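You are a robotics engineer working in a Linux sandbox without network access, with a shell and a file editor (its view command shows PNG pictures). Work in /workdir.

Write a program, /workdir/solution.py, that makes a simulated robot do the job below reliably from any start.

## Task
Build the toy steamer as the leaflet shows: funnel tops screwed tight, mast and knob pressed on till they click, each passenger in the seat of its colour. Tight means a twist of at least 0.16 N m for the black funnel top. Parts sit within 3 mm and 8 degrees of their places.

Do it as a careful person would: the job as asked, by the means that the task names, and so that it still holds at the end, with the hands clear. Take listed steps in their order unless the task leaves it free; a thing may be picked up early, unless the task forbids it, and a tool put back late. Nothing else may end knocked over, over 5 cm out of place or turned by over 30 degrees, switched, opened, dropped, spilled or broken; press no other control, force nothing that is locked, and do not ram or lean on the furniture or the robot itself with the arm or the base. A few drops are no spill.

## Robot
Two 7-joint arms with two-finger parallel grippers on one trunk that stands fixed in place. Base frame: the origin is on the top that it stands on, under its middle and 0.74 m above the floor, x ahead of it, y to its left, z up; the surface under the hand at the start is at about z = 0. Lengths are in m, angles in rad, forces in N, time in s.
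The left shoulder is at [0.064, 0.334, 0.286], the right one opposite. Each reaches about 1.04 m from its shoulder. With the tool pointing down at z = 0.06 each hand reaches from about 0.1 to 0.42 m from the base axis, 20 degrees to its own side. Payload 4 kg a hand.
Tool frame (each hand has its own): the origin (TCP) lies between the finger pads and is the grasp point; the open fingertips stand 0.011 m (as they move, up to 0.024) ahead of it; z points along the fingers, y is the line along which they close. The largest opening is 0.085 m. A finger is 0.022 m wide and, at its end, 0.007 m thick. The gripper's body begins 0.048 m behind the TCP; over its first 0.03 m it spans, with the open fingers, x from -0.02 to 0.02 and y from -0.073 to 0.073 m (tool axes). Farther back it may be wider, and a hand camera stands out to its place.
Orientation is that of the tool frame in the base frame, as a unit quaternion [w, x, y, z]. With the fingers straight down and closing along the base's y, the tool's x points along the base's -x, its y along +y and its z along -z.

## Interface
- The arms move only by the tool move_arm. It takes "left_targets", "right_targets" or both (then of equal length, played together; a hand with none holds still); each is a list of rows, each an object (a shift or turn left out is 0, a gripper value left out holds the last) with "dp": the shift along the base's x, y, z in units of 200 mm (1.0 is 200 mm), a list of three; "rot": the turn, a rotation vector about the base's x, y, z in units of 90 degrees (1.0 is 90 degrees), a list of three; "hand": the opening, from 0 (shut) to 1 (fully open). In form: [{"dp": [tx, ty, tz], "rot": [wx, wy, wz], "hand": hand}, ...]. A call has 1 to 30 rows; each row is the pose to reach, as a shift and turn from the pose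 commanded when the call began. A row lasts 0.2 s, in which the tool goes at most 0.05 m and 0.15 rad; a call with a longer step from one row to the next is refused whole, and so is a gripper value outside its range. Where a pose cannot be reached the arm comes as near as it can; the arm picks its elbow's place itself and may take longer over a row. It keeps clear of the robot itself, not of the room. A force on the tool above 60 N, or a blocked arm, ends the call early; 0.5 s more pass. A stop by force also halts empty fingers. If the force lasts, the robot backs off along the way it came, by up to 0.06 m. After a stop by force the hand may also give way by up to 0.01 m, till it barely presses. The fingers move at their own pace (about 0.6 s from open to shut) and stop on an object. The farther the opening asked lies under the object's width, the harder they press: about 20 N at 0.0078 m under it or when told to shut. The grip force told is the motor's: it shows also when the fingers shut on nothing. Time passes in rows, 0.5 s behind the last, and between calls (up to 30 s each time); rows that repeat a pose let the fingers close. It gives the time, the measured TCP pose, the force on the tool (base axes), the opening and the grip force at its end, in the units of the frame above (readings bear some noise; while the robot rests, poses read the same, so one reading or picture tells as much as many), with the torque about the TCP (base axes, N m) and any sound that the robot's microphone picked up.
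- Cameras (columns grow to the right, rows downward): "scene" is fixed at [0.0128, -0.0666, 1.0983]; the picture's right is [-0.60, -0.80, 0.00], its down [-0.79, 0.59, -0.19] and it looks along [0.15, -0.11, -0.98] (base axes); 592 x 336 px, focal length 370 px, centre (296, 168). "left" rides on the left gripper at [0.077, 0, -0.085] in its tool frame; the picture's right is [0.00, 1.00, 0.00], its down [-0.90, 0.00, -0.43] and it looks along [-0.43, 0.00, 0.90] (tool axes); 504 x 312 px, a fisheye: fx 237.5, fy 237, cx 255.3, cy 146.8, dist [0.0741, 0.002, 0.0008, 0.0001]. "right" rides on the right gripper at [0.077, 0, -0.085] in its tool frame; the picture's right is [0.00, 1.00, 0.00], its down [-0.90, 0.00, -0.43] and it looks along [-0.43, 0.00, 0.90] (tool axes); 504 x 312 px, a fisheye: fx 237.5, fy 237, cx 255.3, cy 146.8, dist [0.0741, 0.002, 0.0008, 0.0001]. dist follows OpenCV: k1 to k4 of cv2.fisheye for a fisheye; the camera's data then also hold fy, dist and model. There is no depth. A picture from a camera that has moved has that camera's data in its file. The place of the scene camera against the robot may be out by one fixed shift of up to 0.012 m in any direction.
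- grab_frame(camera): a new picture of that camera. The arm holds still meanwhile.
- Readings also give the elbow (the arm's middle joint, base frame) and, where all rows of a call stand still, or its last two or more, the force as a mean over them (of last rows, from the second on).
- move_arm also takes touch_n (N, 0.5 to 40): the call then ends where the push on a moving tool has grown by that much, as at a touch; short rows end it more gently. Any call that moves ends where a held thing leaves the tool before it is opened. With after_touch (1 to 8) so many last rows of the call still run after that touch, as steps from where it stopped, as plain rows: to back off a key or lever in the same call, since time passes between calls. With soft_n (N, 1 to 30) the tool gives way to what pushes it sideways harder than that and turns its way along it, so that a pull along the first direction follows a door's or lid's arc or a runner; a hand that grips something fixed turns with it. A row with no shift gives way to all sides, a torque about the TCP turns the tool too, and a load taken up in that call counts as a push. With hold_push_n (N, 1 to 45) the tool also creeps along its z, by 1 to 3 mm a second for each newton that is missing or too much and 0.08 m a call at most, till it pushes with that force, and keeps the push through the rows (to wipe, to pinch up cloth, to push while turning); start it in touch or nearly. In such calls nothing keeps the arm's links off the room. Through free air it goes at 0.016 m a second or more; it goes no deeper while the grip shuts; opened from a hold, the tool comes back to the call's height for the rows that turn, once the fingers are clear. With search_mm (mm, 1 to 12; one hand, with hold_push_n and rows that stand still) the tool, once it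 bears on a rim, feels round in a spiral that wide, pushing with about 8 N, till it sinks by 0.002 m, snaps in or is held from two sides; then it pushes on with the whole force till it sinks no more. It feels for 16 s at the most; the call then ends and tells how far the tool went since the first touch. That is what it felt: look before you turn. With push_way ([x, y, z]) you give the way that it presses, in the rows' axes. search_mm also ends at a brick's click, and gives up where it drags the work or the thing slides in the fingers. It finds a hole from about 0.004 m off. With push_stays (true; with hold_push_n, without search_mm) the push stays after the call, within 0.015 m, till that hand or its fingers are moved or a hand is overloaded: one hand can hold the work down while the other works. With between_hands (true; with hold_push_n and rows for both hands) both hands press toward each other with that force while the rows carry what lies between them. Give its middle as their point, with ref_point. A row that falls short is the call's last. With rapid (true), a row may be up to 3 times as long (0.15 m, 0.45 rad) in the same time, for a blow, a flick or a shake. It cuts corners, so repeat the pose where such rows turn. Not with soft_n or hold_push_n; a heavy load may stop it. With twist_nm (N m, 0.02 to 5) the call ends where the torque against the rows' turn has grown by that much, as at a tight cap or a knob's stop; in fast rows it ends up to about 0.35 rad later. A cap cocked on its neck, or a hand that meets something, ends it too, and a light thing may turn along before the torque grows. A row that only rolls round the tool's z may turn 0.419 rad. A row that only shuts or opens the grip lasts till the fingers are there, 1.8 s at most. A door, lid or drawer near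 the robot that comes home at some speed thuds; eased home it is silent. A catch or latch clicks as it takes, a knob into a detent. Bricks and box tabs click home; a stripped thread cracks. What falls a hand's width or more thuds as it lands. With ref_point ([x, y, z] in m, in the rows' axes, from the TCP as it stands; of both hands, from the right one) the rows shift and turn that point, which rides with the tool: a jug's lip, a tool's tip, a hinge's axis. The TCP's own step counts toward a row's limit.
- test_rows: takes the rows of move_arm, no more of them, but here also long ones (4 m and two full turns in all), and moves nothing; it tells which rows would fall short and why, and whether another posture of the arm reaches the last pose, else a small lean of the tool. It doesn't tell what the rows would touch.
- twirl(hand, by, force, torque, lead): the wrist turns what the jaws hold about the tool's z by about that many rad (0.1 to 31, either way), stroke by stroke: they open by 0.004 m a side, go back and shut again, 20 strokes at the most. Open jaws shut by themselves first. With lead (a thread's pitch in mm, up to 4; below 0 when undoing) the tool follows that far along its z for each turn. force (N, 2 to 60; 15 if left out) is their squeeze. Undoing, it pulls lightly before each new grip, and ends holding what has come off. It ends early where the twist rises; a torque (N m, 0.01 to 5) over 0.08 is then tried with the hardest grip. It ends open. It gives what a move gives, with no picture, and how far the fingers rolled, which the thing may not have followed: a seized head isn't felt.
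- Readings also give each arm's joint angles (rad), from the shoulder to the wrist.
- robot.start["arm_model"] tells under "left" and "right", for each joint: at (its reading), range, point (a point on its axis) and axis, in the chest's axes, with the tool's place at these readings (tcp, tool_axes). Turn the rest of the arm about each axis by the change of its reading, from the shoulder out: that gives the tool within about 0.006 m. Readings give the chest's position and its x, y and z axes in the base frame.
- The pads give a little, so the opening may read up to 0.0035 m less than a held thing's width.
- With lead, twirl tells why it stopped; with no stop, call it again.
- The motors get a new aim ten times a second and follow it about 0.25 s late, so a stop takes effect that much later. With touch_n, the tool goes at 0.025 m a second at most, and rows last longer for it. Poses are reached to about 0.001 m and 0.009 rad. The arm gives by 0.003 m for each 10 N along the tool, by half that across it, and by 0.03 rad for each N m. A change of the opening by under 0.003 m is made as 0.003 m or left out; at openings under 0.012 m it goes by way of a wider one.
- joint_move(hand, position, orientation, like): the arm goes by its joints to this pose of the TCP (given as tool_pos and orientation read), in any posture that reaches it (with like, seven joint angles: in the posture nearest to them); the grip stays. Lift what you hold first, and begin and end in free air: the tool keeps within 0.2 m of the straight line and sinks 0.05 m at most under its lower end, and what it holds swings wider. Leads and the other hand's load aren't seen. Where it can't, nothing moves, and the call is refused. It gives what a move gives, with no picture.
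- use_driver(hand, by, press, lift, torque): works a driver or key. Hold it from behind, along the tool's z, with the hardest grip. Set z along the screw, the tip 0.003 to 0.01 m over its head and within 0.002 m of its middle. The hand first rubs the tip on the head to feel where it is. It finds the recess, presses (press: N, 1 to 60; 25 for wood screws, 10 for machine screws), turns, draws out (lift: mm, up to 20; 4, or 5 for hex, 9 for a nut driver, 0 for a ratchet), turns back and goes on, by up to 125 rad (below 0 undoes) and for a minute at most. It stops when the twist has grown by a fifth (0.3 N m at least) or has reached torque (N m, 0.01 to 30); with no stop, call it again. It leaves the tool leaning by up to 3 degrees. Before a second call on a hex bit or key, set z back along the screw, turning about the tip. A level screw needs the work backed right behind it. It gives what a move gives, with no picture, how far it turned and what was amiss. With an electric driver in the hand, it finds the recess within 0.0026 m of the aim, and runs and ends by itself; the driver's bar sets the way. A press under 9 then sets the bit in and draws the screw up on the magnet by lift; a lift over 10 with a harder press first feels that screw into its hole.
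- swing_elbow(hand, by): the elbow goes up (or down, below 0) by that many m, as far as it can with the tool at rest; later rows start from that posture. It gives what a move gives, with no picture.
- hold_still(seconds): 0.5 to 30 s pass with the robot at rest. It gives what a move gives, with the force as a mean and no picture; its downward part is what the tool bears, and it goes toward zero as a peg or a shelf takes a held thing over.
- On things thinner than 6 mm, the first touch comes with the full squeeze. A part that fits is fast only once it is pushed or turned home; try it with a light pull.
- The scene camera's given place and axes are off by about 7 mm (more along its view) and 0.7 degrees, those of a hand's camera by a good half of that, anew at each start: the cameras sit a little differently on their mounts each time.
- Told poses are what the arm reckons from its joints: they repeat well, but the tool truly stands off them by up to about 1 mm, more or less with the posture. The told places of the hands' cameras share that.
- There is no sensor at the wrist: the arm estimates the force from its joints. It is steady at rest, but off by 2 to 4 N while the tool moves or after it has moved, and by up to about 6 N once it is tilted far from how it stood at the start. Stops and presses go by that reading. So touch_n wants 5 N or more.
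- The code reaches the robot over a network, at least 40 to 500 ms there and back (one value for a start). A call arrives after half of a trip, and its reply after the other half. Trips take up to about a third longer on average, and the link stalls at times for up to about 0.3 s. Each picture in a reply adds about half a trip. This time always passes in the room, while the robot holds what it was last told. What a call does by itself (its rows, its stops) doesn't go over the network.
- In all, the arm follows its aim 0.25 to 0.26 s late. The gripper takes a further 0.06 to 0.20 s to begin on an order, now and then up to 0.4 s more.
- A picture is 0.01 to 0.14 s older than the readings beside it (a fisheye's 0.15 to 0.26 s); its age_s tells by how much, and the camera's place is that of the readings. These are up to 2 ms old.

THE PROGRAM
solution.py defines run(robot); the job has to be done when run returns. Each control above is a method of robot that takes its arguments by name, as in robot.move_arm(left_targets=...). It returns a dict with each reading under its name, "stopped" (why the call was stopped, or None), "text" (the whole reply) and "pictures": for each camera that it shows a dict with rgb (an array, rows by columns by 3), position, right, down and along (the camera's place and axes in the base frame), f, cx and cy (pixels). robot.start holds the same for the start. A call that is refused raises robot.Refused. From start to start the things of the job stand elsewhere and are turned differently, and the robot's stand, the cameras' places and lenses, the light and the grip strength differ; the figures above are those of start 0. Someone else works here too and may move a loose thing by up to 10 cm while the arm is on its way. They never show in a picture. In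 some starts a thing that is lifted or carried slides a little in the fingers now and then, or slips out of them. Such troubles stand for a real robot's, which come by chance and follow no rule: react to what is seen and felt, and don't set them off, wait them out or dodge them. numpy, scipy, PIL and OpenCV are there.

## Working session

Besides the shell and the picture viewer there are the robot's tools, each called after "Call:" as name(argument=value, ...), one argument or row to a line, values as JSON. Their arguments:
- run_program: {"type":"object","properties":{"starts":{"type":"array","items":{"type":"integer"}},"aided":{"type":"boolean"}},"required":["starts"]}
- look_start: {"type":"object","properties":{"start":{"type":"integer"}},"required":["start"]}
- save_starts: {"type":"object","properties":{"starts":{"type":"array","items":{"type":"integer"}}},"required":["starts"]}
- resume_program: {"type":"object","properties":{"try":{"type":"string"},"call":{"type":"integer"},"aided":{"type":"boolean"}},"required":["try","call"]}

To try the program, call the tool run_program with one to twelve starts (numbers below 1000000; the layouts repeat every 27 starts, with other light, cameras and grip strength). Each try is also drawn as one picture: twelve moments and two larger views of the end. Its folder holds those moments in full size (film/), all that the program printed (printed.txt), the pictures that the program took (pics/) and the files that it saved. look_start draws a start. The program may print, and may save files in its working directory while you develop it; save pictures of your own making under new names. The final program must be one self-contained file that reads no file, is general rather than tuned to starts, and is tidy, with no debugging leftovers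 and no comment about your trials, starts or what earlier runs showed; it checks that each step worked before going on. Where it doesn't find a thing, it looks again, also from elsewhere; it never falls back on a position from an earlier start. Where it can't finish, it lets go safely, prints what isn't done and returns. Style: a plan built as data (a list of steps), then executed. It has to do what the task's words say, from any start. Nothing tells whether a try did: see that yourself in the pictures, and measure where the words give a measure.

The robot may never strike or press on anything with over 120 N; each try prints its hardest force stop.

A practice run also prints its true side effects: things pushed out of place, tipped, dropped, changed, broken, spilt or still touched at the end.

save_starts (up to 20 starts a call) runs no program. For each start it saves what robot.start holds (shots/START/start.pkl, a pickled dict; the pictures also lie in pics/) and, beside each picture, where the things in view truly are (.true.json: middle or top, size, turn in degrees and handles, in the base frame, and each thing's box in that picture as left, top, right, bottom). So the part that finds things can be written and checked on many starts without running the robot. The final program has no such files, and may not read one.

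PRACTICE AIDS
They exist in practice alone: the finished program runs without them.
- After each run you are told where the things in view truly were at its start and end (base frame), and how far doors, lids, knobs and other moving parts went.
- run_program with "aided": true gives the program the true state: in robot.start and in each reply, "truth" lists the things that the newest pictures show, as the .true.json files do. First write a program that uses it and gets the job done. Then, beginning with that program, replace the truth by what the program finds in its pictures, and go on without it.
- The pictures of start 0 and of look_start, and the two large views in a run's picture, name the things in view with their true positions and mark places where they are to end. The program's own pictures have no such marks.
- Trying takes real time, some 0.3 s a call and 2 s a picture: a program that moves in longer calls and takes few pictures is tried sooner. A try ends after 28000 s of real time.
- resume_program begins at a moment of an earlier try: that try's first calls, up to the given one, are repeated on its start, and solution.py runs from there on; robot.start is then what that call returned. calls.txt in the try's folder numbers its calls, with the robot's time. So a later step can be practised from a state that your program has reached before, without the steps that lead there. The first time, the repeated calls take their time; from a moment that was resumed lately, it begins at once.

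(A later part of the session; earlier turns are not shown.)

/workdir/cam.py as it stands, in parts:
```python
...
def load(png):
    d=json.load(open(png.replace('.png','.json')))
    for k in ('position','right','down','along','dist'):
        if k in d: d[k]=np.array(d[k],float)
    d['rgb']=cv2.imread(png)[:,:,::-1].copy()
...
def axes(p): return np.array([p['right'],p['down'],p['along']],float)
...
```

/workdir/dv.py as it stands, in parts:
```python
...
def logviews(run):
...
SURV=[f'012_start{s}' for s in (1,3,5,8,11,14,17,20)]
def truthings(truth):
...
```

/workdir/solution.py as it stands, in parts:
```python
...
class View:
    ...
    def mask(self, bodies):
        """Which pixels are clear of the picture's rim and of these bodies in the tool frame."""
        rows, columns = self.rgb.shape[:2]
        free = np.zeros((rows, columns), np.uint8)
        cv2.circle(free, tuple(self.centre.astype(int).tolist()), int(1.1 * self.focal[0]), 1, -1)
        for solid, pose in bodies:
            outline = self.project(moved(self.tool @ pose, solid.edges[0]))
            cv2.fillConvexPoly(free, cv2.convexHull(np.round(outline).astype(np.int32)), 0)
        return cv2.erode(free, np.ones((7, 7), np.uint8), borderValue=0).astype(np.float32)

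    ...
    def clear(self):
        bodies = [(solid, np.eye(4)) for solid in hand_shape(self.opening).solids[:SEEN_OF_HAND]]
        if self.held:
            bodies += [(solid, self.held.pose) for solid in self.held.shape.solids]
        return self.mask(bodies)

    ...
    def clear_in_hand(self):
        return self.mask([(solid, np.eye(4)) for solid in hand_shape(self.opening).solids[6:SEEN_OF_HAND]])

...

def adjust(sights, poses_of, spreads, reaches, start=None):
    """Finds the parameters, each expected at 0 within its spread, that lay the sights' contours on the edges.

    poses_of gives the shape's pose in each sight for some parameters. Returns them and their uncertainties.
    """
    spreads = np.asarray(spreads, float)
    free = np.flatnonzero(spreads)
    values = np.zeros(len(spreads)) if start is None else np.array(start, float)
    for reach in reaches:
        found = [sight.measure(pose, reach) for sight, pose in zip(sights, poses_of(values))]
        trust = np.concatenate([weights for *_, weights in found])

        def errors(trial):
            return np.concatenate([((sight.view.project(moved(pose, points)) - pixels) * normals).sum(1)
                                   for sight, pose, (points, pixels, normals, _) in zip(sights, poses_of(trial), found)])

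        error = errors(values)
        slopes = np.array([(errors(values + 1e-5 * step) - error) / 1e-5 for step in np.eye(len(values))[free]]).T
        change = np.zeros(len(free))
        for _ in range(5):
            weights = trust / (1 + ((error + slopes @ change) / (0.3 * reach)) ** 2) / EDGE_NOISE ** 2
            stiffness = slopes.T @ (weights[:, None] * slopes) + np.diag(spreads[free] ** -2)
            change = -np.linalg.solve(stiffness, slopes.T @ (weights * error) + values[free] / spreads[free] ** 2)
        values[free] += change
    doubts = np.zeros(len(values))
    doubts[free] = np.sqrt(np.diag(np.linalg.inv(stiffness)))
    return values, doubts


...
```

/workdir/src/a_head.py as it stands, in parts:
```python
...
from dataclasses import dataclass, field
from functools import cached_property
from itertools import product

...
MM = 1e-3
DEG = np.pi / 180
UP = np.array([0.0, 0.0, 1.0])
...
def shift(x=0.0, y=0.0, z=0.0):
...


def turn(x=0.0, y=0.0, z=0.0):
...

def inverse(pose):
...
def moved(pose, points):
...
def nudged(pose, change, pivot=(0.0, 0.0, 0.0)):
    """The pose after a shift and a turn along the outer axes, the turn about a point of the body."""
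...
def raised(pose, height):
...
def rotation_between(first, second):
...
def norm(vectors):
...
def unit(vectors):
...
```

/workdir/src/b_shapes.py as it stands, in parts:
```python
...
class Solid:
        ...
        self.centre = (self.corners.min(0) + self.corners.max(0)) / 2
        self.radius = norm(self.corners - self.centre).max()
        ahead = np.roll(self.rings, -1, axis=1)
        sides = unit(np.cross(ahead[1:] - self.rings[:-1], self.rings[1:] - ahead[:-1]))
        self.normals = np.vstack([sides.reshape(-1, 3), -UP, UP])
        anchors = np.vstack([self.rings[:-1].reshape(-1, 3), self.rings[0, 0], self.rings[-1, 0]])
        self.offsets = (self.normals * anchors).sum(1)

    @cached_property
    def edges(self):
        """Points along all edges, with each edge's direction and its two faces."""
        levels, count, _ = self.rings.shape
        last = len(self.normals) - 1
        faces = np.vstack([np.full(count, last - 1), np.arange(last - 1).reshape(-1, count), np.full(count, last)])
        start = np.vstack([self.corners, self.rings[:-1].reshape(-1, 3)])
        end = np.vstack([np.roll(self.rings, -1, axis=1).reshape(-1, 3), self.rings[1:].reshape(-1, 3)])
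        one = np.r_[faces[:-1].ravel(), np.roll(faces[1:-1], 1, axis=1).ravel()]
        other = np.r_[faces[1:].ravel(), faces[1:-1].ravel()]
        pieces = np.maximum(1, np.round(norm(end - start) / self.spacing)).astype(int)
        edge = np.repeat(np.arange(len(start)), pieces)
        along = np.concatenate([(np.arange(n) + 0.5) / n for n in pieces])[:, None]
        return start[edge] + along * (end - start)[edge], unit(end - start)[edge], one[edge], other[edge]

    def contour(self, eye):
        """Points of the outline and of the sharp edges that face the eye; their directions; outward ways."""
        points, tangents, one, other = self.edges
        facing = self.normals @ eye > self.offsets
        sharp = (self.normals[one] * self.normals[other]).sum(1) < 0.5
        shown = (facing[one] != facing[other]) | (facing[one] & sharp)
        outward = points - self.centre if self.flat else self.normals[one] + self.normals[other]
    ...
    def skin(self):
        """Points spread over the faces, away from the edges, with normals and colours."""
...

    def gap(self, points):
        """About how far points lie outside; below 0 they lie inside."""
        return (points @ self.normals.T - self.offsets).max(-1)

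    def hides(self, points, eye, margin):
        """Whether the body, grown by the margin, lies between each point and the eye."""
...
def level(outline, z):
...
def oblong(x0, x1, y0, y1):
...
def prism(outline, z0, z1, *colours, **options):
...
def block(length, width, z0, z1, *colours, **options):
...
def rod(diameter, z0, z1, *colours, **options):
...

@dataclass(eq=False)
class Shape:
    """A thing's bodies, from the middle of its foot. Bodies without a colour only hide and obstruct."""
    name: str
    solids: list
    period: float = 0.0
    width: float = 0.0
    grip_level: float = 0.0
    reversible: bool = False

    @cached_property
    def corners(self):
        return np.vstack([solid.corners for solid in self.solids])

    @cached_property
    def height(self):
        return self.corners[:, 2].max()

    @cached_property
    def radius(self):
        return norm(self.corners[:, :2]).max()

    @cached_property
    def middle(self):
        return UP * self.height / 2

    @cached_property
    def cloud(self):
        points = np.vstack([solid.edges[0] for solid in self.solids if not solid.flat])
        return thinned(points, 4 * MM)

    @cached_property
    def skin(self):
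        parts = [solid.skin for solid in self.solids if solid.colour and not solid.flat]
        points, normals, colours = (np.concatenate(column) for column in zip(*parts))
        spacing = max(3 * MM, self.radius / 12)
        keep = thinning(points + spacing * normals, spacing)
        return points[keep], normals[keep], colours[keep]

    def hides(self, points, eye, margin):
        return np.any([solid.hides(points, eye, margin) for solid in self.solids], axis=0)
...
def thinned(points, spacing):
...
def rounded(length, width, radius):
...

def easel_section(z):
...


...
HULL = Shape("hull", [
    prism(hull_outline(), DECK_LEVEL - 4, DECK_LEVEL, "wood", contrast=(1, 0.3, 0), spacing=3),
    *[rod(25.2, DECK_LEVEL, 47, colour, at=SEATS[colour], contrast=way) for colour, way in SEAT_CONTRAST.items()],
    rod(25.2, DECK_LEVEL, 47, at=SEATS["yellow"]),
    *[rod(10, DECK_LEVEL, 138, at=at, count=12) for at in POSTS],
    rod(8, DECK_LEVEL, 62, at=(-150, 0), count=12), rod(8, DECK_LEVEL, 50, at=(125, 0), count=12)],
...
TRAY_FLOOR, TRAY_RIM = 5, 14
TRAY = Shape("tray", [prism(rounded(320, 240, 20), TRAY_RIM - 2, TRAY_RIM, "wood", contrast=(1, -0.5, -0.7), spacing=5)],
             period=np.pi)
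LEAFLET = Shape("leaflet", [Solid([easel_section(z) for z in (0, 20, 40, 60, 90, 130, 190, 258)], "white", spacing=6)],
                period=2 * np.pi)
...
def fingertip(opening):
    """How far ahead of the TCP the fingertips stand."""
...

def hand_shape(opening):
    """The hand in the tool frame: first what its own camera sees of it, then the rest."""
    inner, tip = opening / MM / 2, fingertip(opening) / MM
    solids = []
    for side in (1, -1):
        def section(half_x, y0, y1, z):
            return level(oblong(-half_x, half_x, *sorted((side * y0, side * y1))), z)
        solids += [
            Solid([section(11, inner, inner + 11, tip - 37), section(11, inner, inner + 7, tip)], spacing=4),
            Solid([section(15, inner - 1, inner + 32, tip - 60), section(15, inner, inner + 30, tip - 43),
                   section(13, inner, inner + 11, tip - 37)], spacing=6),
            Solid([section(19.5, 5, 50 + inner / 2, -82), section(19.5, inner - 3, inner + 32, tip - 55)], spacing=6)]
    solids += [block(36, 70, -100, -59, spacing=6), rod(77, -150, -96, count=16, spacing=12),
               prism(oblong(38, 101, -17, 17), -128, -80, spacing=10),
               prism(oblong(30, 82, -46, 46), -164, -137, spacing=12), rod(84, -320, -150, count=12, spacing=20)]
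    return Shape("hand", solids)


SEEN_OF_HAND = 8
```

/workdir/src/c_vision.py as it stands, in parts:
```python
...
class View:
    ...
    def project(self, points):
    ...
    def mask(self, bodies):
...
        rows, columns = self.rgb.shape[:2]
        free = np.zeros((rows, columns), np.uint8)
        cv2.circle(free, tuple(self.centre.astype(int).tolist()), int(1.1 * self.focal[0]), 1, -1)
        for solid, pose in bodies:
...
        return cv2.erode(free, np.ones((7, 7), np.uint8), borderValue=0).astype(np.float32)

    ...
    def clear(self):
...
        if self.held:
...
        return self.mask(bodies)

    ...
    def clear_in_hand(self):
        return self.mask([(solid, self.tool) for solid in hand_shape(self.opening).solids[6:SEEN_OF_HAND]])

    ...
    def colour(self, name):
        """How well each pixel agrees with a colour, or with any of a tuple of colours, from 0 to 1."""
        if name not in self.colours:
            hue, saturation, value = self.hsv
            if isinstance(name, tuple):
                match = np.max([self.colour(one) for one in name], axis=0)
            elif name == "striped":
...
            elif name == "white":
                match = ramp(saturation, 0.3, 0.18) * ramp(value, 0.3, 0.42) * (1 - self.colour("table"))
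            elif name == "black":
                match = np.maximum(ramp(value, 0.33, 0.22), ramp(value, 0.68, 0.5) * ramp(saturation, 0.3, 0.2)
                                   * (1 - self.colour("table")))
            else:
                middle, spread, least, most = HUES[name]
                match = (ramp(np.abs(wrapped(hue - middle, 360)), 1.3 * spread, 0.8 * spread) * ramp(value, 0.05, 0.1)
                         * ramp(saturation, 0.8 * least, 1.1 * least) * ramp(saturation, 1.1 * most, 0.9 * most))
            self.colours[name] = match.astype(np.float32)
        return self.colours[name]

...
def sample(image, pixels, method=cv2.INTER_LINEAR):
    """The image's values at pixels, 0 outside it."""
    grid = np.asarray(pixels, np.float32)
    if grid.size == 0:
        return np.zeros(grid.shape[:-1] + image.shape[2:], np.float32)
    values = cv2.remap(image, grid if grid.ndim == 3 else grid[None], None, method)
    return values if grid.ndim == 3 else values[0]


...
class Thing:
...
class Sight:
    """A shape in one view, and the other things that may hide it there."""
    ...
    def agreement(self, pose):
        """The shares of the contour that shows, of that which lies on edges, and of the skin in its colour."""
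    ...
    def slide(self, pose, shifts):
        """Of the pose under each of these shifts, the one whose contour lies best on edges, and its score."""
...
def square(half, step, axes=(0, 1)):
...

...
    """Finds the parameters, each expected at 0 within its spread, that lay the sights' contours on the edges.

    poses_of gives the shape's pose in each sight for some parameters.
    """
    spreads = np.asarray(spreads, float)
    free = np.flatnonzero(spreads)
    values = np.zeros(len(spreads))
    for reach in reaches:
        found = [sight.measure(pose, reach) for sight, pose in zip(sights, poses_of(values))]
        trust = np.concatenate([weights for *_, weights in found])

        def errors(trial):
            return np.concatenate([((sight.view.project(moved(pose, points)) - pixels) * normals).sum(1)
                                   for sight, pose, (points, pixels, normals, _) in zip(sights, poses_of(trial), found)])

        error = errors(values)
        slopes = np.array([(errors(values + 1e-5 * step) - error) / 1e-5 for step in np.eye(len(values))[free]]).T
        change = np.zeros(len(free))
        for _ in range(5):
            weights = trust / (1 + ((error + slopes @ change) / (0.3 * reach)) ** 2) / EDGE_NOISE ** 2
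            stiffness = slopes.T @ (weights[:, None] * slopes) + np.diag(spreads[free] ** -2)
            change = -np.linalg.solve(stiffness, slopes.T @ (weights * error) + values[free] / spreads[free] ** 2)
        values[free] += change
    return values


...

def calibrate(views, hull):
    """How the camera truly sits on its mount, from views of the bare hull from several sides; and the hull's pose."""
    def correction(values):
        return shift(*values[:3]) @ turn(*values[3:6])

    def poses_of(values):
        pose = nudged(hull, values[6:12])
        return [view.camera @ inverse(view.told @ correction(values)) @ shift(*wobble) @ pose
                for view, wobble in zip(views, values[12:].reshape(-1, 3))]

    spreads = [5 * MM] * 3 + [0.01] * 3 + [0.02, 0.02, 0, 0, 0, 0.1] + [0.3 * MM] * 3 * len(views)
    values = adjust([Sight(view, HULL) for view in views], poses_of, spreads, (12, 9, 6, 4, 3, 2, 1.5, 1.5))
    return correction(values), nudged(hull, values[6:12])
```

```bash
cd /workdir; grep -n "202" src/b_shapes.py; python - <<'E'
p='src/c_vision.py';s=open(p).read()
a=s.index('@dataclass\nclass Match:');b=s.index('def calibrate(')
new='''@dataclass
class Match:
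    """A thing, and how well some pictures bear it out."""
    thing: Thing
    shown: float
    on_edges: float
    in_colour: float

    @property
    def score(self):
        return (self.on_edges + 0.6 * self.in_colour) * min(1, 0.5 + self.shown)

    @property
    def good(self):
        return self.shown > 0.1 and self.on_edges > 0.5 and self.in_colour > 0.4


def judge(sights, pose):
    marks = np.array([sight.agreement(pose) for sight in sights])
    weights = [share ** 2 / norm((sight.view.camera - pose)[:3, 3]) ** 2 + 1e-9 for sight, share in zip(sights, marks[:, 0])]
    return Match(Thing(sights[0].shape, pose), marks[:, 0].max(), *np.average(marks[:, 1:], axis=0, weights=weights))


def fit(sights, pose, spreads, reaches=(3, 2, 1.5, 1.5)):
    """Refines a pose; the spreads say how freely it may shift along and turn about the base's axes."""
    middle = sights[0].shape.middle
    change = adjust(sights, lambda values: [nudged(pose, values, middle)] * len(sights), spreads, reaches)
    return judge(sights, nudged(pose, change, middle))


def resting(shape, pose, play=0.02, lift=0.0):
    """The spreads of a thing that rests on a level surface."""
    spins_freely = shape.period == 0 and abs(pose[2, 2]) > 0.9
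    return [play, play, lift, 0, 0, 0 if spins_freely else 10 * play]


def track(sight, pose):
    """Finds a resting thing within a few mm of where it is expected."""
    pose, _ = sight.slide(pose, square(6 * MM, 1 * MM))
    reaches = (6, 4, 3, 2, 1.5, 1.5) if sight.shape.radius > 0.1 else (3, 2, 1.5, 1.5)
    return fit([sight], pose, resting(sight.shape, pose), reaches)


def grid_step(shape):
    return max(2 * MM, shape.radius / 45)


def headings(shape, attitude):
    """The attitude, turned to every heading at which the shape looks different."""
    span = shape.period if abs(attitude[2, 2]) > 0.5 else 2 * np.pi
    count = span * norm(moved(attitude, shape.corners)[:, :2]).max() / grid_step(shape) / 3
    return [turn(z=yaw) @ attitude for yaw in np.linspace(0, span, max(1, int(count)), endpoint=False)]


def probes(shape, attitude):
    """Spots that show the shape's colours from any place above it, and spots around it that don't."""
    points, normals, colours = shape.skin
    names = tuple(sorted(set(colours)))
    eye = moved(inverse(attitude), 10 * UP)
    upward = np.flatnonzero((normals @ attitude[2, :3] > 0.45) & ~shape.hides(points, eye, -0.2 * MM))
    upward = upward[::max(1, len(upward) // 40)]
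    inside = moved(attitude, (points - 2.5 * MM * normals)[::max(1, len(points) // 60)])
    tops = moved(attitude, points[upward])
    corners = moved(attitude, shape.corners)
    rim = cv2.convexHull(corners[:, :2].astype(np.float32))[:, 0]
    widest = corners[norm(corners[:, None, :2] - rim).min(1) < 0.1 * MM, 2]
    side = np.roll(rim, -1, axis=0) - rim
    marks = np.linspace(0, norm(side).sum(), 25)[:-1] + 1e-4
    edge = np.searchsorted(np.cumsum(norm(side)), marks)
    around = rim[edge] + unit(side[edge]) * (marks - np.cumsum(norm(side))[edge] + norm(side[edge]))[:, None]
    around += unit(side[edge][:, ::-1] * [1, -1]) * max(4 * MM, shape.radius / 20)
    around = level(around, widest.max() if shape.radius < 0.2 else widest.min())
    return ([(spot, tuple(name for name in names if name != "greenish"), 0.5 / len(inside)) for spot in inside]
            + [(spot, name, 0.5 / len(tops)) for spot, name in zip(tops, colours[upward])]
            + [(spot, names, -0.5 / len(around)) for spot in around])


def proposals(sight, attitudes, area, most):
    """Poses inside the area (x0, x1, y0, y1) at which the picture shows the shape's colours, the best first."""
    shape, view = sight.shape, sight.view
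    step, cell = grid_step(shape), 6
    rim = int((shape.radius + shape.height) / step) + 6
    counts = [int(np.ceil((area[i + 1] - area[i]) / step / cell)) * cell for i in (0, 2)]
    lines = [area[2 * i] + step * np.arange(-rim, counts[i] + rim) for i in (0, 1)]
    ground = np.stack(np.meshgrid(*lines, indexing="ij"), axis=-1)
    free = view.mask([(solid, other.pose) for other in sight.others for solid in other.shape.solids]) * view.clear
    pixels, maps, found = {}, {}, []
    for attitude in attitudes:
        score = np.zeros(counts, np.float32)
        for spot, name, weight in probes(shape, attitude):
            height = round(spot[2] / (2 * step))
            if height not in pixels:
                pixels[height] = view.project(np.dstack([ground, np.full(ground.shape[:2], 2 * step * height)]))
            if (height, name) not in maps:
                maps[height, name] = sample(free * (view.colour(name) - 0.3), pixels[height]) + 0.3
            i, j = np.round(spot[:2] / step).astype(int) + rim
            score += weight * maps[height, name][i:i + counts[0], j:j + counts[1]]
        cells = score.reshape(counts[0] // cell, cell, -1, cell).swapaxes(1, 2).reshape(counts[0] // cell, -1, cell ** 2)
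        for i, j in zip(*np.nonzero(cells.max(2) > 0.3)):
            di, dj = divmod(cells[i, j].argmax(), cell)
            found.append((cells[i, j].max(), ground[rim + cell * i + di, rim + cell * j + dj], attitude))
    found.sort(key=lambda entry: -entry[0])
    return [shift(*place) @ attitude for _, place, attitude in found[:most]]


def search(sight, attitudes, area, count=1):
    """Finds up to so many things of a shape that rest in the area in one of these attitudes, the best first."""
    shape = sight.shape
    faint = "wood" in shape.skin[2] and shape.radius < 0.05
    poses = proposals(sight, attitudes, area, 1000 if faint else 25 if shape.radius > 0.1 else 50 * count)
    shifts = square(max(7.5 * MM, shape.radius / 8), 1.5 * MM)
    tried, matches = [], []
    for pose, score in sorted((sight.slide(pose, shifts) for pose in poses), key=lambda entry: -entry[1]):
        if score < 0.2 or len(tried) >= 4 + 2 * count:
            break
        if all(norm((pose - old)[:3, 3]) > 5 * MM or norm(rotation_between(pose, old)) > 0.3 for old in tried):
            tried.append(pose)
            matches.append(track(sight, pose))
    return sorted((match for match in matches if match.good), key=lambda match: -match.score)


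'''
s=s[:a]+new+s[b:]
s=s.replace('''    poses_of gives the shape's pose in each sight for some parameters. Returns them and their uncertainties.
''','''    poses_of gives the shape's pose in each sight for some parameters.
''')
s=s.replace('''    doubts = np.zeros(len(values))
    doubts[free] = np.sqrt(np.diag(np.linalg.inv(stiffness)))
    return values, doubts
''','''    return values
''')
s=s.replace("values, _ = adjust([Sight(view, HULL)","values = adjust([Sight(view, HULL)")
s=s.replace("def adjust(sights, poses_of, spreads, reaches, start=None):","def adjust(sights, poses_of, spreads, reaches):")
s=s.replace("values = np.zeros(len(spreads)) if start is None else np.array(start, float)","values = np.zeros(len(spreads))")
s=s.replace('''        """Which pixels are clear of the picture's rim and of these bodies in the tool frame."""''','''        """Which pixels are clear of the picture's rim and of these bodies at their poses."""''')
s=s.replace('''            outline = self.project(moved(self.tool @ pose, solid.edges[0]))
            cv2.fillConvexPoly(free, cv2.convexHull(np.round(outline).astype(np.int32)), 0)
''','''            points = moved(inverse(self.camera) @ pose, solid.edges[0])
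            points = points[points[:, 2] > 0]
            if len(points):
                cv2.fillConvexPoly(free, cv2.convexHull(np.round(self.pixels(points)).astype(np.int32)), 0)
''')
s=s.replace('''        bodies = [(solid, np.eye(4)) for solid in hand_shape(self.opening).solids[:SEEN_OF_HAND]]
        if self.held:
            bodies += [(solid, self.held.pose) for solid in self.held.shape.solids]
''','''        bodies = [(solid, self.tool) for solid in hand_shape(self.opening).solids[:SEEN_OF_HAND]]
        if self.held:
            bodies += [(solid, self.tool @ self.held.pose) for solid in self.held.shape.solids]
''')
s=s.replace("return self.mask([(solid, np.eye(4)) for solid in hand_shape","return self.mask([(solid, self.tool) for solid in hand_shape")
s=s.replace('''                match = cv2.dilate(self.colour(("red", "white")), np.ones((3, 3)))
''','''                red, white = (cv2.dilate(self.colour(one), np.ones((13, 13))) for one in ("red", "white"))
                match = cv2.dilate(self.colour(("red", "white")), np.ones((3, 3))) * red * white
''')
open(p,'w').write(s)
E
cat > t8.py <<'E'
from dv import *
CAL=pickle.load(open('cal12.pkl','rb'))
for r in SURV:
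    V=logviews(r);things,dy=truthings(V[3].truth);o=[]
    for i,sh,area,P in ((3,LEAFLET,(0.45,0.75,-0.35,0.05),shift(.567,-.15+dy)),(0,TRAY,(0.2,0.5,-0.65,-0.35),shift(.34,-.495+dy)),(9,TRAY,(0.2,0.5,0.05,0.35),shift(.34,.195+dy)),(3,TRAY,(0.2,0.5,-0.65,-0.35),shift(.34,-.495+dy)),(3,TRAY,(0.2,0.5,0.05,0.35),shift(.34,.195+dy))):
        v=V[i];v.camera=v.told@CAL[r,v.side];t0=time.time()
        ms=search(Sight(v,sh),[turn(z=a*DEG) for a in range(-12,13,3)] if sh is LEAFLET else headings(sh,np.eye(4)),area)
        o.append(' '.join(f'{(m.thing.pose-P)[:2,3]*1000} {m.score:.2f}' for m in ms[:1]))
    print(r,' | '.join(o))
E
python t8.py
```

```text
191:    front = np.c_[np.full(13, -75 + z / np.tan(60 * DEG)), np.linspace(202, -202, 13)]
192:    return level(np.vstack([front, [[76, -202], [76, 202]]]), z)
012_start1 [ 1.91 11.05] 1.11 | [ 2.23 -0.98] 1.45 | [-0.21 -0.15] 1.55 | [-0.03  5.73] 1.28 | [-0.99 -4.01] 1.46
012_start3 [  1.77 -10.77] 1.12 | [ 0.58 -0.27] 1.46 | [-0.18  0.57] 1.60 | [0.12 6.66] 1.41 | [ 0.01 -2.6 ] 1.55
012_start5 [ 3.46 12.65] 1.10 | [1.5  0.48] 1.44 | [0.96 0.73] 1.55 | [1.4  5.31] 1.34 | [ 1.55 -3.95] 1.39
012_start8 [ 3.69 10.61] 1.12 | [ 2.15 -0.13] 1.42 | [ 2.45 -0.09] 1.49 | [1.52 5.28] 1.33 | [ 1.67 -4.96] 1.42
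012_start11 [  3.26 -11.77] 1.14 | [ 3.   -0.29] 1.45 | [ 1.31 -0.48] 1.50 | [0.78 4.3 ] 1.41 | [ 1.22 -4.72] 1.38
012_start14 [  2.58 -10.74] 1.13 | [1.2  0.63] 1.45 | [2.53 1.08] 1.43 | [-0.82  5.52] 1.42 | [ 1.58 -3.31] 1.37
012_start17 [  2.91 -10.58] 1.06 | [ 1.34 -0.57] 1.45 | [0.83 0.15] 1.58 | [0.6  5.15] 1.41 | [ 0.32 -3.63] 1.50
012_start20 [  1.86 -12.46] 1.14 | [ 1.29 -0.63] 1.45 | [ 1.57 -0.72] 1.53 | [-0.63  4.02] 1.40 | [ 0.67 -5.04] 1.42
```

```bash
cd /workdir; sed -i 's/np.linspace(202, -202, 13)/np.linspace(213, -213, 13)/; s/\[\[76, -202\], \[76, 202\]\]/[[76, -213], [76, 213]]/' src/b_shapes.py; python t8.py | cut -c1-40; cat ex_common.py | head -120; grep -n "twirl" -B6 -A6 runs/010_start25/solution.py | tail -60
```

```text
012_start1 [2.01 0.42] 1.27 | [ 2.23 -0.
012_start3 [ 1.87 -0.16] 1.26 | [ 0.58 -
012_start5 [3.55 1.89] 1.26 | [1.5  0.48
012_start8 [ 3.73 -0.2 ] 1.29 | [ 2.15 -
012_start11 [ 3.35 -0.97] 1.27 | [ 3.   
012_start14 [2.59 0.33] 1.30 | [1.2  0.6
012_start17 [2.94 0.31] 1.18 | [ 1.34 -0
012_start20 [ 1.88 -1.44] 1.30 | [ 1.29 
def hp(u,v): return np.array([0.297+v/1000,-0.1505-u/1000])
def show(rep): print('    >>',rep['text'].split('\nt:')[0][:600].replace('\n',' | ') if not rep['text'].startswith('t:') else '', {k:v for k,v in rep.items() if not k.startswith(('left','right','chest','text','pictures','truth'))})
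def pick(A,name,xy,foot,w,h,yaw,pitch=0,safe=0.2):
    R=ori(yaw,pitch);z=R.apply([0,0,1])
    tcp=np.array([xy[0],xy[1],foot+h])-z*tip(w)
    A.go([tcp[0],tcp[1],safe],R,hand=min(1,(w+0.024)/0.085))
    A.go(tcp+[0,0,0.07],R);A.snap('pre_'+name)
    A.go(tcp+[0,0,0.01],R);A.go(tcp,R,step=0.005)
    r=A.go(tcp,R,hand=(w-0.009)/0.085);print('   grip',name,r[A.h+'_grip_width'],r[A.h+'_gripper_force'])
    A.go(tcp+[0,0,0.02],R,step=0.01);A.snap('hand_'+name)
    A.go([tcp[0],tcp[1],safe],R)
    return R.inv().apply(np.array([xy[0],xy[1],foot])-tcp)
def place(A,name,off,uv,seat,entry,w,yaw,pitch=0,safe=0.2,release=True,search=True):
    R=ori(yaw,pitch);xy=hp(*uv);tcp=np.array([xy[0],xy[1],seat])-R.apply(off)
    A.go([tcp[0],tcp[1],safe],R)
    hov=tcp+[0,0,entry-seat+0.004]
    A.go(hov,R,step=0.02);A.snap('hover_'+name)
    r=A.go(tcp-[0,0,0.003],R,step=0.004,touch_n=6);show(r)
    dz=r[A.h+'_tool_pos'][2]-tcp[2];print('   depth left',name,round(dz*1000,1))
    if dz>0.002 and search:
        r=A.r.move_arm(**{A.h+'_targets':[{}]*3},hold_push_n=8,search_mm=3,push_way=[0,0,-1]);show(r);A.sync(r)
        print('   after search',np.round((A.p-tcp)*1000,1))
    A.snap('seat_'+name)
    if release: leave(A,name,w,safe)
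    return tcp
def leave(A,name,w,safe):
    A.go(A.p,A.R,hand=(w+0.008)/0.085)
    A.go(A.p+[0,0,0.05],A.R,step=0.02);A.snap('done_'+name)
    A.go([A.p[0],A.p[1],safe],A.R)
def brief(A,r):
    h=A.h;print('     pos',r[h+'_tool_pos'],'q',r[h+'_orientation'],'F',r[h+'_ft_force'],'T',r[h+'_wrist_torque'],'w',r[h+'_grip_width'],r[h+'_gripper_force'],r[h+'_joint angles'])
74-        r=A.go(A.p-[0,0,0.0015],A.R,hold=3);show(r);print('   k',k,round((r[A.h+'_tool_pos'][2]-t[2])*1000,1),r.get(A.h+'_mean force'))
75-        if r[A.h+'_ft_force'][2]>35: break
76-def run(robot):
77-    L=Arm(robot,'left');R=Arm(robot,'right')
78-    try:
79-        o=pick(R,'top',(0.378,-0.495),0.005,0.03,0.006,180,safe=0.21);t=place(R,'top',o,(-48,0),0.124,0.138,0.03,180,release=False,search=False,safe=0.21)
80:        r=robot.twirl(hand='right',by=24,force=15,torque=0.28,lead=3);show(r);brief(R,r);R.sync(r);print('   depth',(R.p-t)*1000)
81-        R.go(R.p+[0,0,0.05],R.R);R.go(R.p,ori(180));R.snap('after')
82-        R.go([0.35,-0.45,0.25],ori(180))
83-        L.go(L.p,ori(270))
84-        o=pick(L,'buoy',(0.225,0.123),0.005,0.034,0.002,270);place(L,'buoy',o,(-150,0),0.040,0.062,0.034,270)
85-        L.go([0.35,0.2,0.25],ori(180))
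86-        R.go([0.4,-0.5,0.25],ori(90))
```

```bash
cd /workdir; grep -h -A3 "twirl" runs/009*/calls.txt runs/008*/calls.txt | tail -20 | cut -c1-250; grep -h ">>" runs/009*/printed.txt runs/008*/printed.txt runs/010*/printed.txt | cut -c1-420 | tail -14; ls runs
```

```text
289 518.7 s twirl
290 519.7 s hold_still
291 519.8 s grab_frame
292 545.1 s twirl
293 546.2 s hold_still
294 546.2 s grab_frame
295 574.1 s twirl
296 575.2 s hold_still
297 575.2 s grab_frame
298 592.9 s twirl
299 593.9 s hold_still
300 593.9 s grab_frame
--
262 434.5 s twirl
263 435.6 s hold_still
264 435.6 s grab_frame
265 482.7 s twirl
266 483.7 s hold_still
267 483.8 s grab_frame
268 484.9 s move_arm
    >>  {'stopped': None, 't': 642.7}
    >>  {'stopped': None, 't': 644.0}
    >>  {'stopped': None, 't': 645.4}
    >>  {'stopped': None, 't': 646.7}
    >>  {'stopped': "stopped in row 13 (right hand): the force on the tool changed by as much as was asked; the commanded pose now lies on the row's line, as far along as the tool got", 't': 673.0, 'stopped in row 13 (right hand)': "the force on the tool changed by as much as was asked; the commanded pose now lies on the row's line, as far along as the tool got"}
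    >>  {'stopped': "stopped in row 5 (right hand): the force on the tool changed by as much as was asked; the commanded pose now lies on the row's line, as far along as the tool got", 't': 697.4, 'heard': 'snap', 'stopped in row 5 (right hand)': "the force on the tool changed by as much as was asked; the commanded pose now lies on the row's line, as far along as the tool got"}
    >>  {'stopped': None, 't': 700.9}
    >>  {'stopped': None, 't': 702.3}
    >>  {'stopped': None, 't': 703.8}
    >>  {'stopped': None, 't': 705.2}
    >>  {'stopped': None, 't': 706.5}
    >>  {'stopped': None, 't': 707.9}
    >>  {'stopped': None, 't': 709.2}
    >>  {'stopped': None, 't': 710.6}
002_start1
004_start0
005_start25
006_start25
007_start25
008_start25
009_start25
010_start25
011_start25
012_start1
012_start11
012_start14
012_start17
012_start20
012_start3
012_start5
012_start8
```

```bash
cd /workdir; python - <<'E'
p='src/b_shapes.py';s=open(p).read()
s=s.replace('''    def gap(self, points):
        """About how far points lie outside; below 0 they lie inside."""
        return (points @ self.normals.T - self.offsets).max(-1)
''','''    @cached_property
    def cloud(self):
        """Points all over the surface."""
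        spacing = max(self.spacing, 4 * MM)
        lines = [np.arange(low, high, spacing) for low, high in zip(self.corners.min(0), self.corners.max(0))]
        grid = np.stack(np.meshgrid(*lines), axis=-1).reshape(-1, 3)
        gaps = grid @ self.normals.T - self.offsets
        surface = grid - gaps.max(1)[:, None] * self.normals[gaps.argmax(1)]
        return thinned(np.vstack([self.edges[0], surface[np.abs(gaps.max(1) + spacing / 2) < 0.51 * spacing]]), spacing)

    def holds(self, points, margin=0.0):
        """Whether each point lies inside the body, grown by the margin."""
        return (points @ self.normals.T - self.offsets).max(-1) < margin
''')
s=s.replace('''        points = np.vstack([solid.edges[0] for solid in self.solids if not solid.flat])
        return thinned(points, 4 * MM)
''','''        return np.vstack([solid.cloud for solid in self.solids if not solid.flat])
''')
s=s.replace('''def easel_section(z):''','''def tray_body():
    outer, inner = rounded(320, 240, 20), rounded(306, 226, 13)
    rim = [prism(np.array([outer[i - 1], outer[i], inner[i], inner[i - 1]]), 0, TRAY_RIM) for i in range(len(outer))]
    return Shape("tray", [prism(outer, 0, TRAY_FLOOR), *rim])


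def easel_section(z):''')
s=s.replace('''LEAFLET = Shape(''','''TRAY_BODY = tray_body()
SHOULDER = Shape("shoulder", [rod(100, 0, 220, count=16, spacing=12), rod(150, 220, 350, count=16, spacing=12)])
POLE = Shape("camera pole", [rod(106, 0, 65, count=16, spacing=12), prism(oblong(-90, 32, -34, 34), 65, 700, spacing=20)])
LEAFLET = Shape(''')
s=s.replace('''def hand_shape(opening):
    """The hand in the tool frame: first what its own camera sees of it, then the rest."""
    inner, tip = opening / MM / 2, fingertip(opening) / MM
''','''def hand_shape(opening):
    """The hand in the tool frame: first what its own camera sees of it, then the rest."""
    return hand_opened_by(round(opening / MM))


@lru_cache(maxsize=None)
def hand_opened_by(millimetres):
    inner, tip = millimetres / 2, fingertip(millimetres * MM) / MM
''')
s=s.replace("tip - 37)], spacing=6)","tip - 37)], spacing=5)").replace("tip - 55)], spacing=6)","tip - 55)], spacing=5)")
s=s.replace('''    solids += [block(36, 70, -100, -59, spacing=6), rod(77, -150, -96, count=16, spacing=12),
               prism(oblong(38, 101, -17, 17), -128, -80, spacing=10),
               prism(oblong(30, 82, -46, 46), -164, -137, spacing=12), rod(84, -320, -150, count=12, spacing=20)]''',
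'''    solids += [block(36, 70, -100, -59, spacing=5), rod(77, -150, -96, count=16, spacing=6),
               prism(oblong(38, 101, -17, 17), -128, -80, spacing=5),
               prism(oblong(30, 82, -46, 46), -164, -137, spacing=6), rod(90, -350, -150, count=12, spacing=15)]''')
open(p,'w').write(s)
p='src/a_head.py';s=open(p).read()
s=s.replace("from functools import cached_property\nfrom itertools import product","from functools import cached_property, lru_cache\nfrom itertools import permutations, product")
open(p,'w').write(s)
p='src/c_vision.py';s=open(p).read()
s=s.replace('''    for pose, score in sorted((sight.slide(pose, shifts) for pose in poses), key=lambda entry: -entry[1]):''','''    for pose, score in sorted((Sight(view, shape).slide(pose, shifts) for pose in poses), key=lambda entry: -entry[1]):''')
s=s.replace('''    shape = sight.shape
    faint =''','''    shape, view = sight.shape, sight.view
    faint =''')
open(p,'w').write(s)
E
cat > src/e_scene.py <<'E'
# ---------------------------------------------------------------- what stands on the table

ROOM = 12 * MM
STRAY_REACH = 0.13


class Obstacles:
    """Things with all the space under them, so that what is clear of them can also rise straight up."""

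    def __init__(self, things):
        self.planes, boxes = [], []
        for thing in things:
            for solid in (solid for solid in thing.shape.solids if not solid.flat):
                normals, corners = solid.normals @ thing.pose[:3, :3].T, moved(thing.pose, solid.corners)
                planes = np.c_[normals, -solid.offsets - normals @ thing.position][normals[:, 2] > -0.05]
                self.planes.append(planes * (1 + 4 * planes[:, 2:3] ** 8))
                boxes.append([corners.min(0) - ROOM, corners.max(0) + ROOM])
        self.low, self.high = np.array(boxes).swapaxes(0, 1)

    def room(self, points):
        """How much room the points have, up to ROOM. A gap above a level face counts five times."""
        points = points[points[:, 2].argsort()]
        least = min(ROOM, 5 * points[0, 2])
        about = (self.low[:, :2] < points[:, :2].max(0)).all(1) & (self.high > points.min(0)).all(1)
        for body in np.flatnonzero(about):
            near = points[:points[:, 2].searchsorted(self.high[body, 2])]
            near = near[((near[:, :2] > self.low[body, :2]) & (near[:, :2] < self.high[body, :2])).all(1)]
            if len(near):
                least = min(least, (near @ self.planes[body][:, :3].T + self.planes[body][:, 3]).max(1).min())
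        return least


def around(point, reach):
    return point[0] - reach, point[0] + reach, point[1] - reach, point[1] + reach


def overlap(one, other):
    """Whether two things claim the same space."""
    if norm(one.middle - other.middle) > sum(thing.shape.radius + thing.shape.height / 2 for thing in (one, other)):
        return False
    return any(solid.holds(moved(inverse(outer.pose) @ inner.pose, inner.shape.cloud), -3 * MM).any()
               for outer, inner in permutations((one, other)) for solid in outer.shape.solids)


class Scene:
    """What is known of the things on the table. Mounted parts are kept in the hull's frame."""

    def __init__(self, shoulders, parts):
        self.fixtures = [Thing(POLE, np.eye(4))] + [Thing(SHOULDER, shift(*shoulder[:2])) for shoulder in shoulders]
        self.parts = parts
        self.hull = None
        self.trays, self.loose, self.mounted = [], [], []

    @property
    def things(self):
        aboard = [Thing(part.shape, self.hull.pose @ part.pose) for part in self.mounted]
        return self.fixtures + ([self.hull] if self.hull else []) + aboard + self.loose

    @property
    def missing(self):
        missing = list(self.parts)
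        for thing in self.loose + self.mounted:
            missing.remove(thing.shape)
        return missing

    def obstacles(self):
        return Obstacles(self.things + [Thing(TRAY_BODY, tray.pose) for tray in self.trays])

    def sight(self, view, shape, itself=None):
        return Sight(view, shape, [thing for thing in self.things if thing is not itself])

    def floor(self, point):
        in_tray = any(TRAY_BODY.solids[0].holds(moved(inverse(tray.pose), [*point[:2], MM])) for tray in self.trays)
        return TRAY_FLOOR * MM if in_tray else 0.0

    def settled(self, thing, view):
        """The thing's pose, moved along the line of sight till it rests on the table or in its tray."""
        ray = thing.middle - view.camera[:3, 3]
        drop = self.floor(thing.middle) - moved(thing.pose, thing.shape.corners)[:, 2].min()
        return shift(*ray * drop / ray[2]) @ thing.pose

    def candidates(self, views, shape, attitudes, view, area, itself=None):
        """Places in the area where the view suggests the shape, judged by all the views."""
        sights = [self.sight(other, shape, itself) for other in views]
        attitudes = [raised(attitude, TRAY_FLOOR * MM) for attitude in attitudes]
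        for match in search(self.sight(view, shape, itself), attitudes, area, self.parts.count(shape) + 1):
            pose = self.settled(match.thing, view)
            yield fit(sights, pose, resting(shape, pose, lift=8 * MM if shape.radius > 0.05 else 0), (4, 3, 2, 1.5, 1.5))

    def fits_in(self, match, itself=None):
        clear = not any(overlap(match.thing, other) for other in self.things if other is not itself)
        return match.good and match.score > 1.0 and clear

    def recognise(self, views, areas):
        """Takes in those of the missing parts that show in the views, each of which covers an area."""
        found = [match for shape in dict.fromkeys(self.missing) for view, area in zip(views, areas)
                 for match in self.candidates(views, shape, headings(shape, np.eye(4)), view, area)]
        for match in sorted(found, key=lambda match: -match.score):
            thing = match.thing
            if thing.shape in self.missing and self.fits_in(match):
                match = judge([self.sight(view, thing.shape) for view in views], thing.pose)
                dbg("seen", thing.shape.name, thing.position * 1000, match, self.fits_in(match))  #DBG
                if self.fits_in(match):
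                    self.loose.append(thing)


E
cat > dv2.py <<'E'
from dv import *
exec(open('/workdir/src/d_arm.py').read()+open('/workdir/src/e_scene.py').read(),__import__('dv').__dict__)
import dv
dv.dbg=lambda *a:None
from dv import *
E
cat > t9.py <<'E'
from dv2 import *
import dv
CAL=pickle.load(open('cal12.pkl','rb'))
for r in SURV[int(sys.argv[1])::2]:
    V=logviews(r);things,dy=truthings(V[3].truth)
    for v in V: v.camera=v.told@CAL[r,v.side]
    S=Scene([(0.064,0.334),(0.064,-0.334)],[t.shape for t in things]);S.fixtures.append(Thing(LEAFLET,shift(.569,-.15+dy)))
    S.hull=search(Sight(V[4],HULL),headings(HULL,np.eye(4)),around((.3,-.15),.2))[0].thing
    S.trays=[Thing(TRAY,shift(.34,.195+dy)),Thing(TRAY,shift(.34,-.495+dy))]
    sc={};dv.dbg=lambda *a:sc.setdefault(tuple(a[2].round(1)),a[3].score)
    t0=time.time();S.recognise([V[i] for i in (0,1,9,10)],[around((.34,-.495+dy),.2)]*2+[around((.34,.195+dy),.2)]*2);t1=time.time()-t0
    miss=[s.name for s in S.missing]
    if miss: S.recognise([V[10],V[11]],[around((.1,.22),.2)]*2)
    out=[]
    for t in S.loose:
        e=min((t.position-o.position for o in things if o.shape is t.shape),key=norm)*1000;s=sc[tuple((t.position*1000).round(1))]
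        if norm(e)>4 or s<1.25: out.append(f'{t.shape.name} {e.round(1)} {s:.2f}')
    print(r,f'{t1:.0f}s',miss,[s.name for s in S.missing],'; '.join(out))
E
python t9.py 0 & python t9.py 1; wait
```

```text
012_start3 20s ['funnel'] [] green passenger [-0.5 -0.8  0. ] 1.23
012_start8 19s ['funnel'] [] yellow passenger [1.2 0.2 0. ] 1.24
012_start14 19s [] [] 
012_start20 18s ['funnel'] [] 
012_start1 20s [] [] purple passenger [ 0.5 -0.6  0. ] 1.24
012_start5 19s ['lifeboat'] [] blue passenger [-0.   1.4  0. ] 1.23; mast [-0.2  1.5  0. ] 1.19; purple passenger [0.3 1.4 0. ] 1.17
012_start11 20s [] [] 
012_start17 17s [] [] yellow passenger [-0.2  0.4  0. ] 1.24; lifebuoy [-0.2  0.3  0. ] 1.23; green passenger [-0.9 -0.1  0. ] 1.22; purple passenger [-0.7  0.2  0. ] 1.18
```

```bash
cd /workdir; cut -c1-700 runs/009*/printed.txt | tail -22; cut -c1-600 runs/008*/printed.txt | grep -i -A1 "rolled" | tail -8; grep -i -A2 rolled runs/010*/printed.txt | cut -c1-500
```

```text
6 [-0.14, 0.55, 0.52] {}
right go [ 0.2973 -0.1626  0.1522] err [-0.4  0.  -0.8] 0.49 F [2.8, 0.4, 1.0] w 0.0299 None [ 0.43  0.21 -0.21  2.22  0.06  0.71 -0.81]
8 [-0.26, 0.48, 0.31] {}
right go [ 0.2973 -0.1626  0.1522] err [-0.3  0.  -0.8] 0.35 F [2.4, 1.3, 1.0] w 0.0299 None [ 0.44  0.21 -0.2   2.22  0.06  0.71 -0.84]
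10 [-0.24, 0.44, 0.43] {}
right go [ 0.2973 -0.1626  0.1522] err [-0.2  0.  -0.8] 0.18 F [2.6, 1.1, 1.1] w 0.0299 None [ 0.43  0.21 -0.21  2.22  0.06  0.72 -0.82]
8 [-0.3, 0.49, -0.01] {}
right go [ 0.2973 -0.1626  0.1522] err [-0.2  0.  -0.8] 0.19 F [2.2, 1.4, 0.3] w 0.0299 None [ 0.43  0.21 -0.21  2.22  0.07  0.72 -0.79]
6 [-0.21, 0.52, 0.18] {}
[{'name': 'toy steamer hull', 'centre': [0.297, -0.151, 0.069], 'size': [0.35, 0.115, 0.138], 'yaw': -90.0, 'tilt': 0, 'foot_top_z': [0.0, 0.138]}]
    >>  {'stopped': 'the twist at the wrist rose to the torque asked for', 't': 518.7, 'fingers rolled': 0.297, 'strokes': 2}
     pos [0.2965, -0.1623, 0.1513] q [0.001, 0.976, -0.216, -0.003] F [2.4, -0.1, 0.9] T [-0.1, 0.38, 0.06] w 0.0452 0.0 [0.482, 0.209, -0.148, 2.217, 0.042, 0.723, -1.094]
0.25 [{'name': 'toy steamer hull', 'centre': [0.297, -0.151, 0.069], 'size': [0.35, 0.115, 0.138], 'yaw': -90.0, 'tilt': 0, 'foot_top_z': [0.0, 0.138]}]
    >>  {'stopped': 'the twist at the wrist rose to the torque asked for', 't': 545.1, 'fingers rolled': 1.937, 'strokes': 4}
     pos [0.2965, -0.1628, 0.1508] q [0.0, 0.991, 0.131, -0.005] F [0.3, -0.7, 0.2] T [-0.07, 0.21, 0.23] w 0.0439 0.0 [0.38, 0.22, -0.264, 2.211, 0.079, 0.728, -0.433]
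0.35 [{'name': 'toy steamer hull', 'centre': [0.297, -0.151, 0.069], 'size': [0.35, 0.115, 0.138], 'yaw': -90.0, 'tilt': 0, 'foot_top_z': [0.0, 0.138]}]
    >>  {'stopped': None, 't': 574.1, 'fingers rolled': 3.002, 'strokes': 4}
     pos [0.2965, -0.1622, 0.1503] q [-0.001, 0.951, -0.308, -0.005] F [2.5, -0.3, 0.1] T [-0.25, 0.39, 0.09] w 0.0445 0.0 [0.532, 0.209, -0.082, 2.22, 0.012, 0.719, -1.25]
0.5 [{'name': 'toy steamer hull', 'centre': [0.297, -0.151, 0.069], 'size': [0.35, 0.115, 0.138], 'yaw': -90.0, 'tilt': 0, 'foot_top_z': [0.0, 0.138]}]
    >>  {'stopped': None, 't': 592.9, 'fingers rolled': 3.002, 'strokes': 3}
     pos [0.2973, -0.1629, 0.1505] q [0.003, 0.724, -0.69, -0.005] F [0.8, -0.9, 0.3] T [0.0, 0.13, 0.3] w 0.0435 0.0 [0.675, 0.206, 0.087, 2.222, -0.04, 0.723, -2.08]
0.8 [{'name': 'toy steamer hull', 'centre': [0.297, -0.151, 0.069], 'size': [0.35, 0.115, 0.138], 'yaw': -90.0, 'tilt': 0, 'foot_top_z': [0.0, 0.138]}]
    >>  {'stopped': None, 't': 434.5, 'fingers rolled': 14.661, 'strokes': 6}
     pos [0.2974, -0.1624, 0.1535] q [-0.001, -0.498, 0.867, 0.003] F [2.7, 0.2, 0.9] T [-0.25, 0.45, 0.27] w 0.0452 0.1 [0.73, 0.194, 0.147, 2.225, -0.052, 0.726, -2.646]
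--
    >>  {'stopped': 'the twist at the wrist rose to the torque asked for', 't': 482.7, 'fingers rolled': 4.8, 'strokes': 5}
     pos [0.2973, -0.1626, 0.1513] q [-0.002, 0.988, 0.153, 0.0] F [1.7, 0.5, 0.8] T [-0.34, 0.35, 0.14] w 0.0452 0.0 [0.384, 0.213, -0.258, 2.22, 0.077, 0.714, -0.389]
    >>  {'stopped': None, 't': 571.3, 'fingers rolled': 14.661, 'strokes': 6}
     pos [0.2969, -0.1026, 0.1556] q [-0.002, -0.498, 0.867, 0.003] F [1.9, -0.6, 2.3] T [0.0, 0.25, 0.3] w 0.0452 0.1 [0.953, 0.267, 0.243, 2.115, -0.101, 0.771, -2.745]
   depth [-0.1        -0.1         1.38003557]
```

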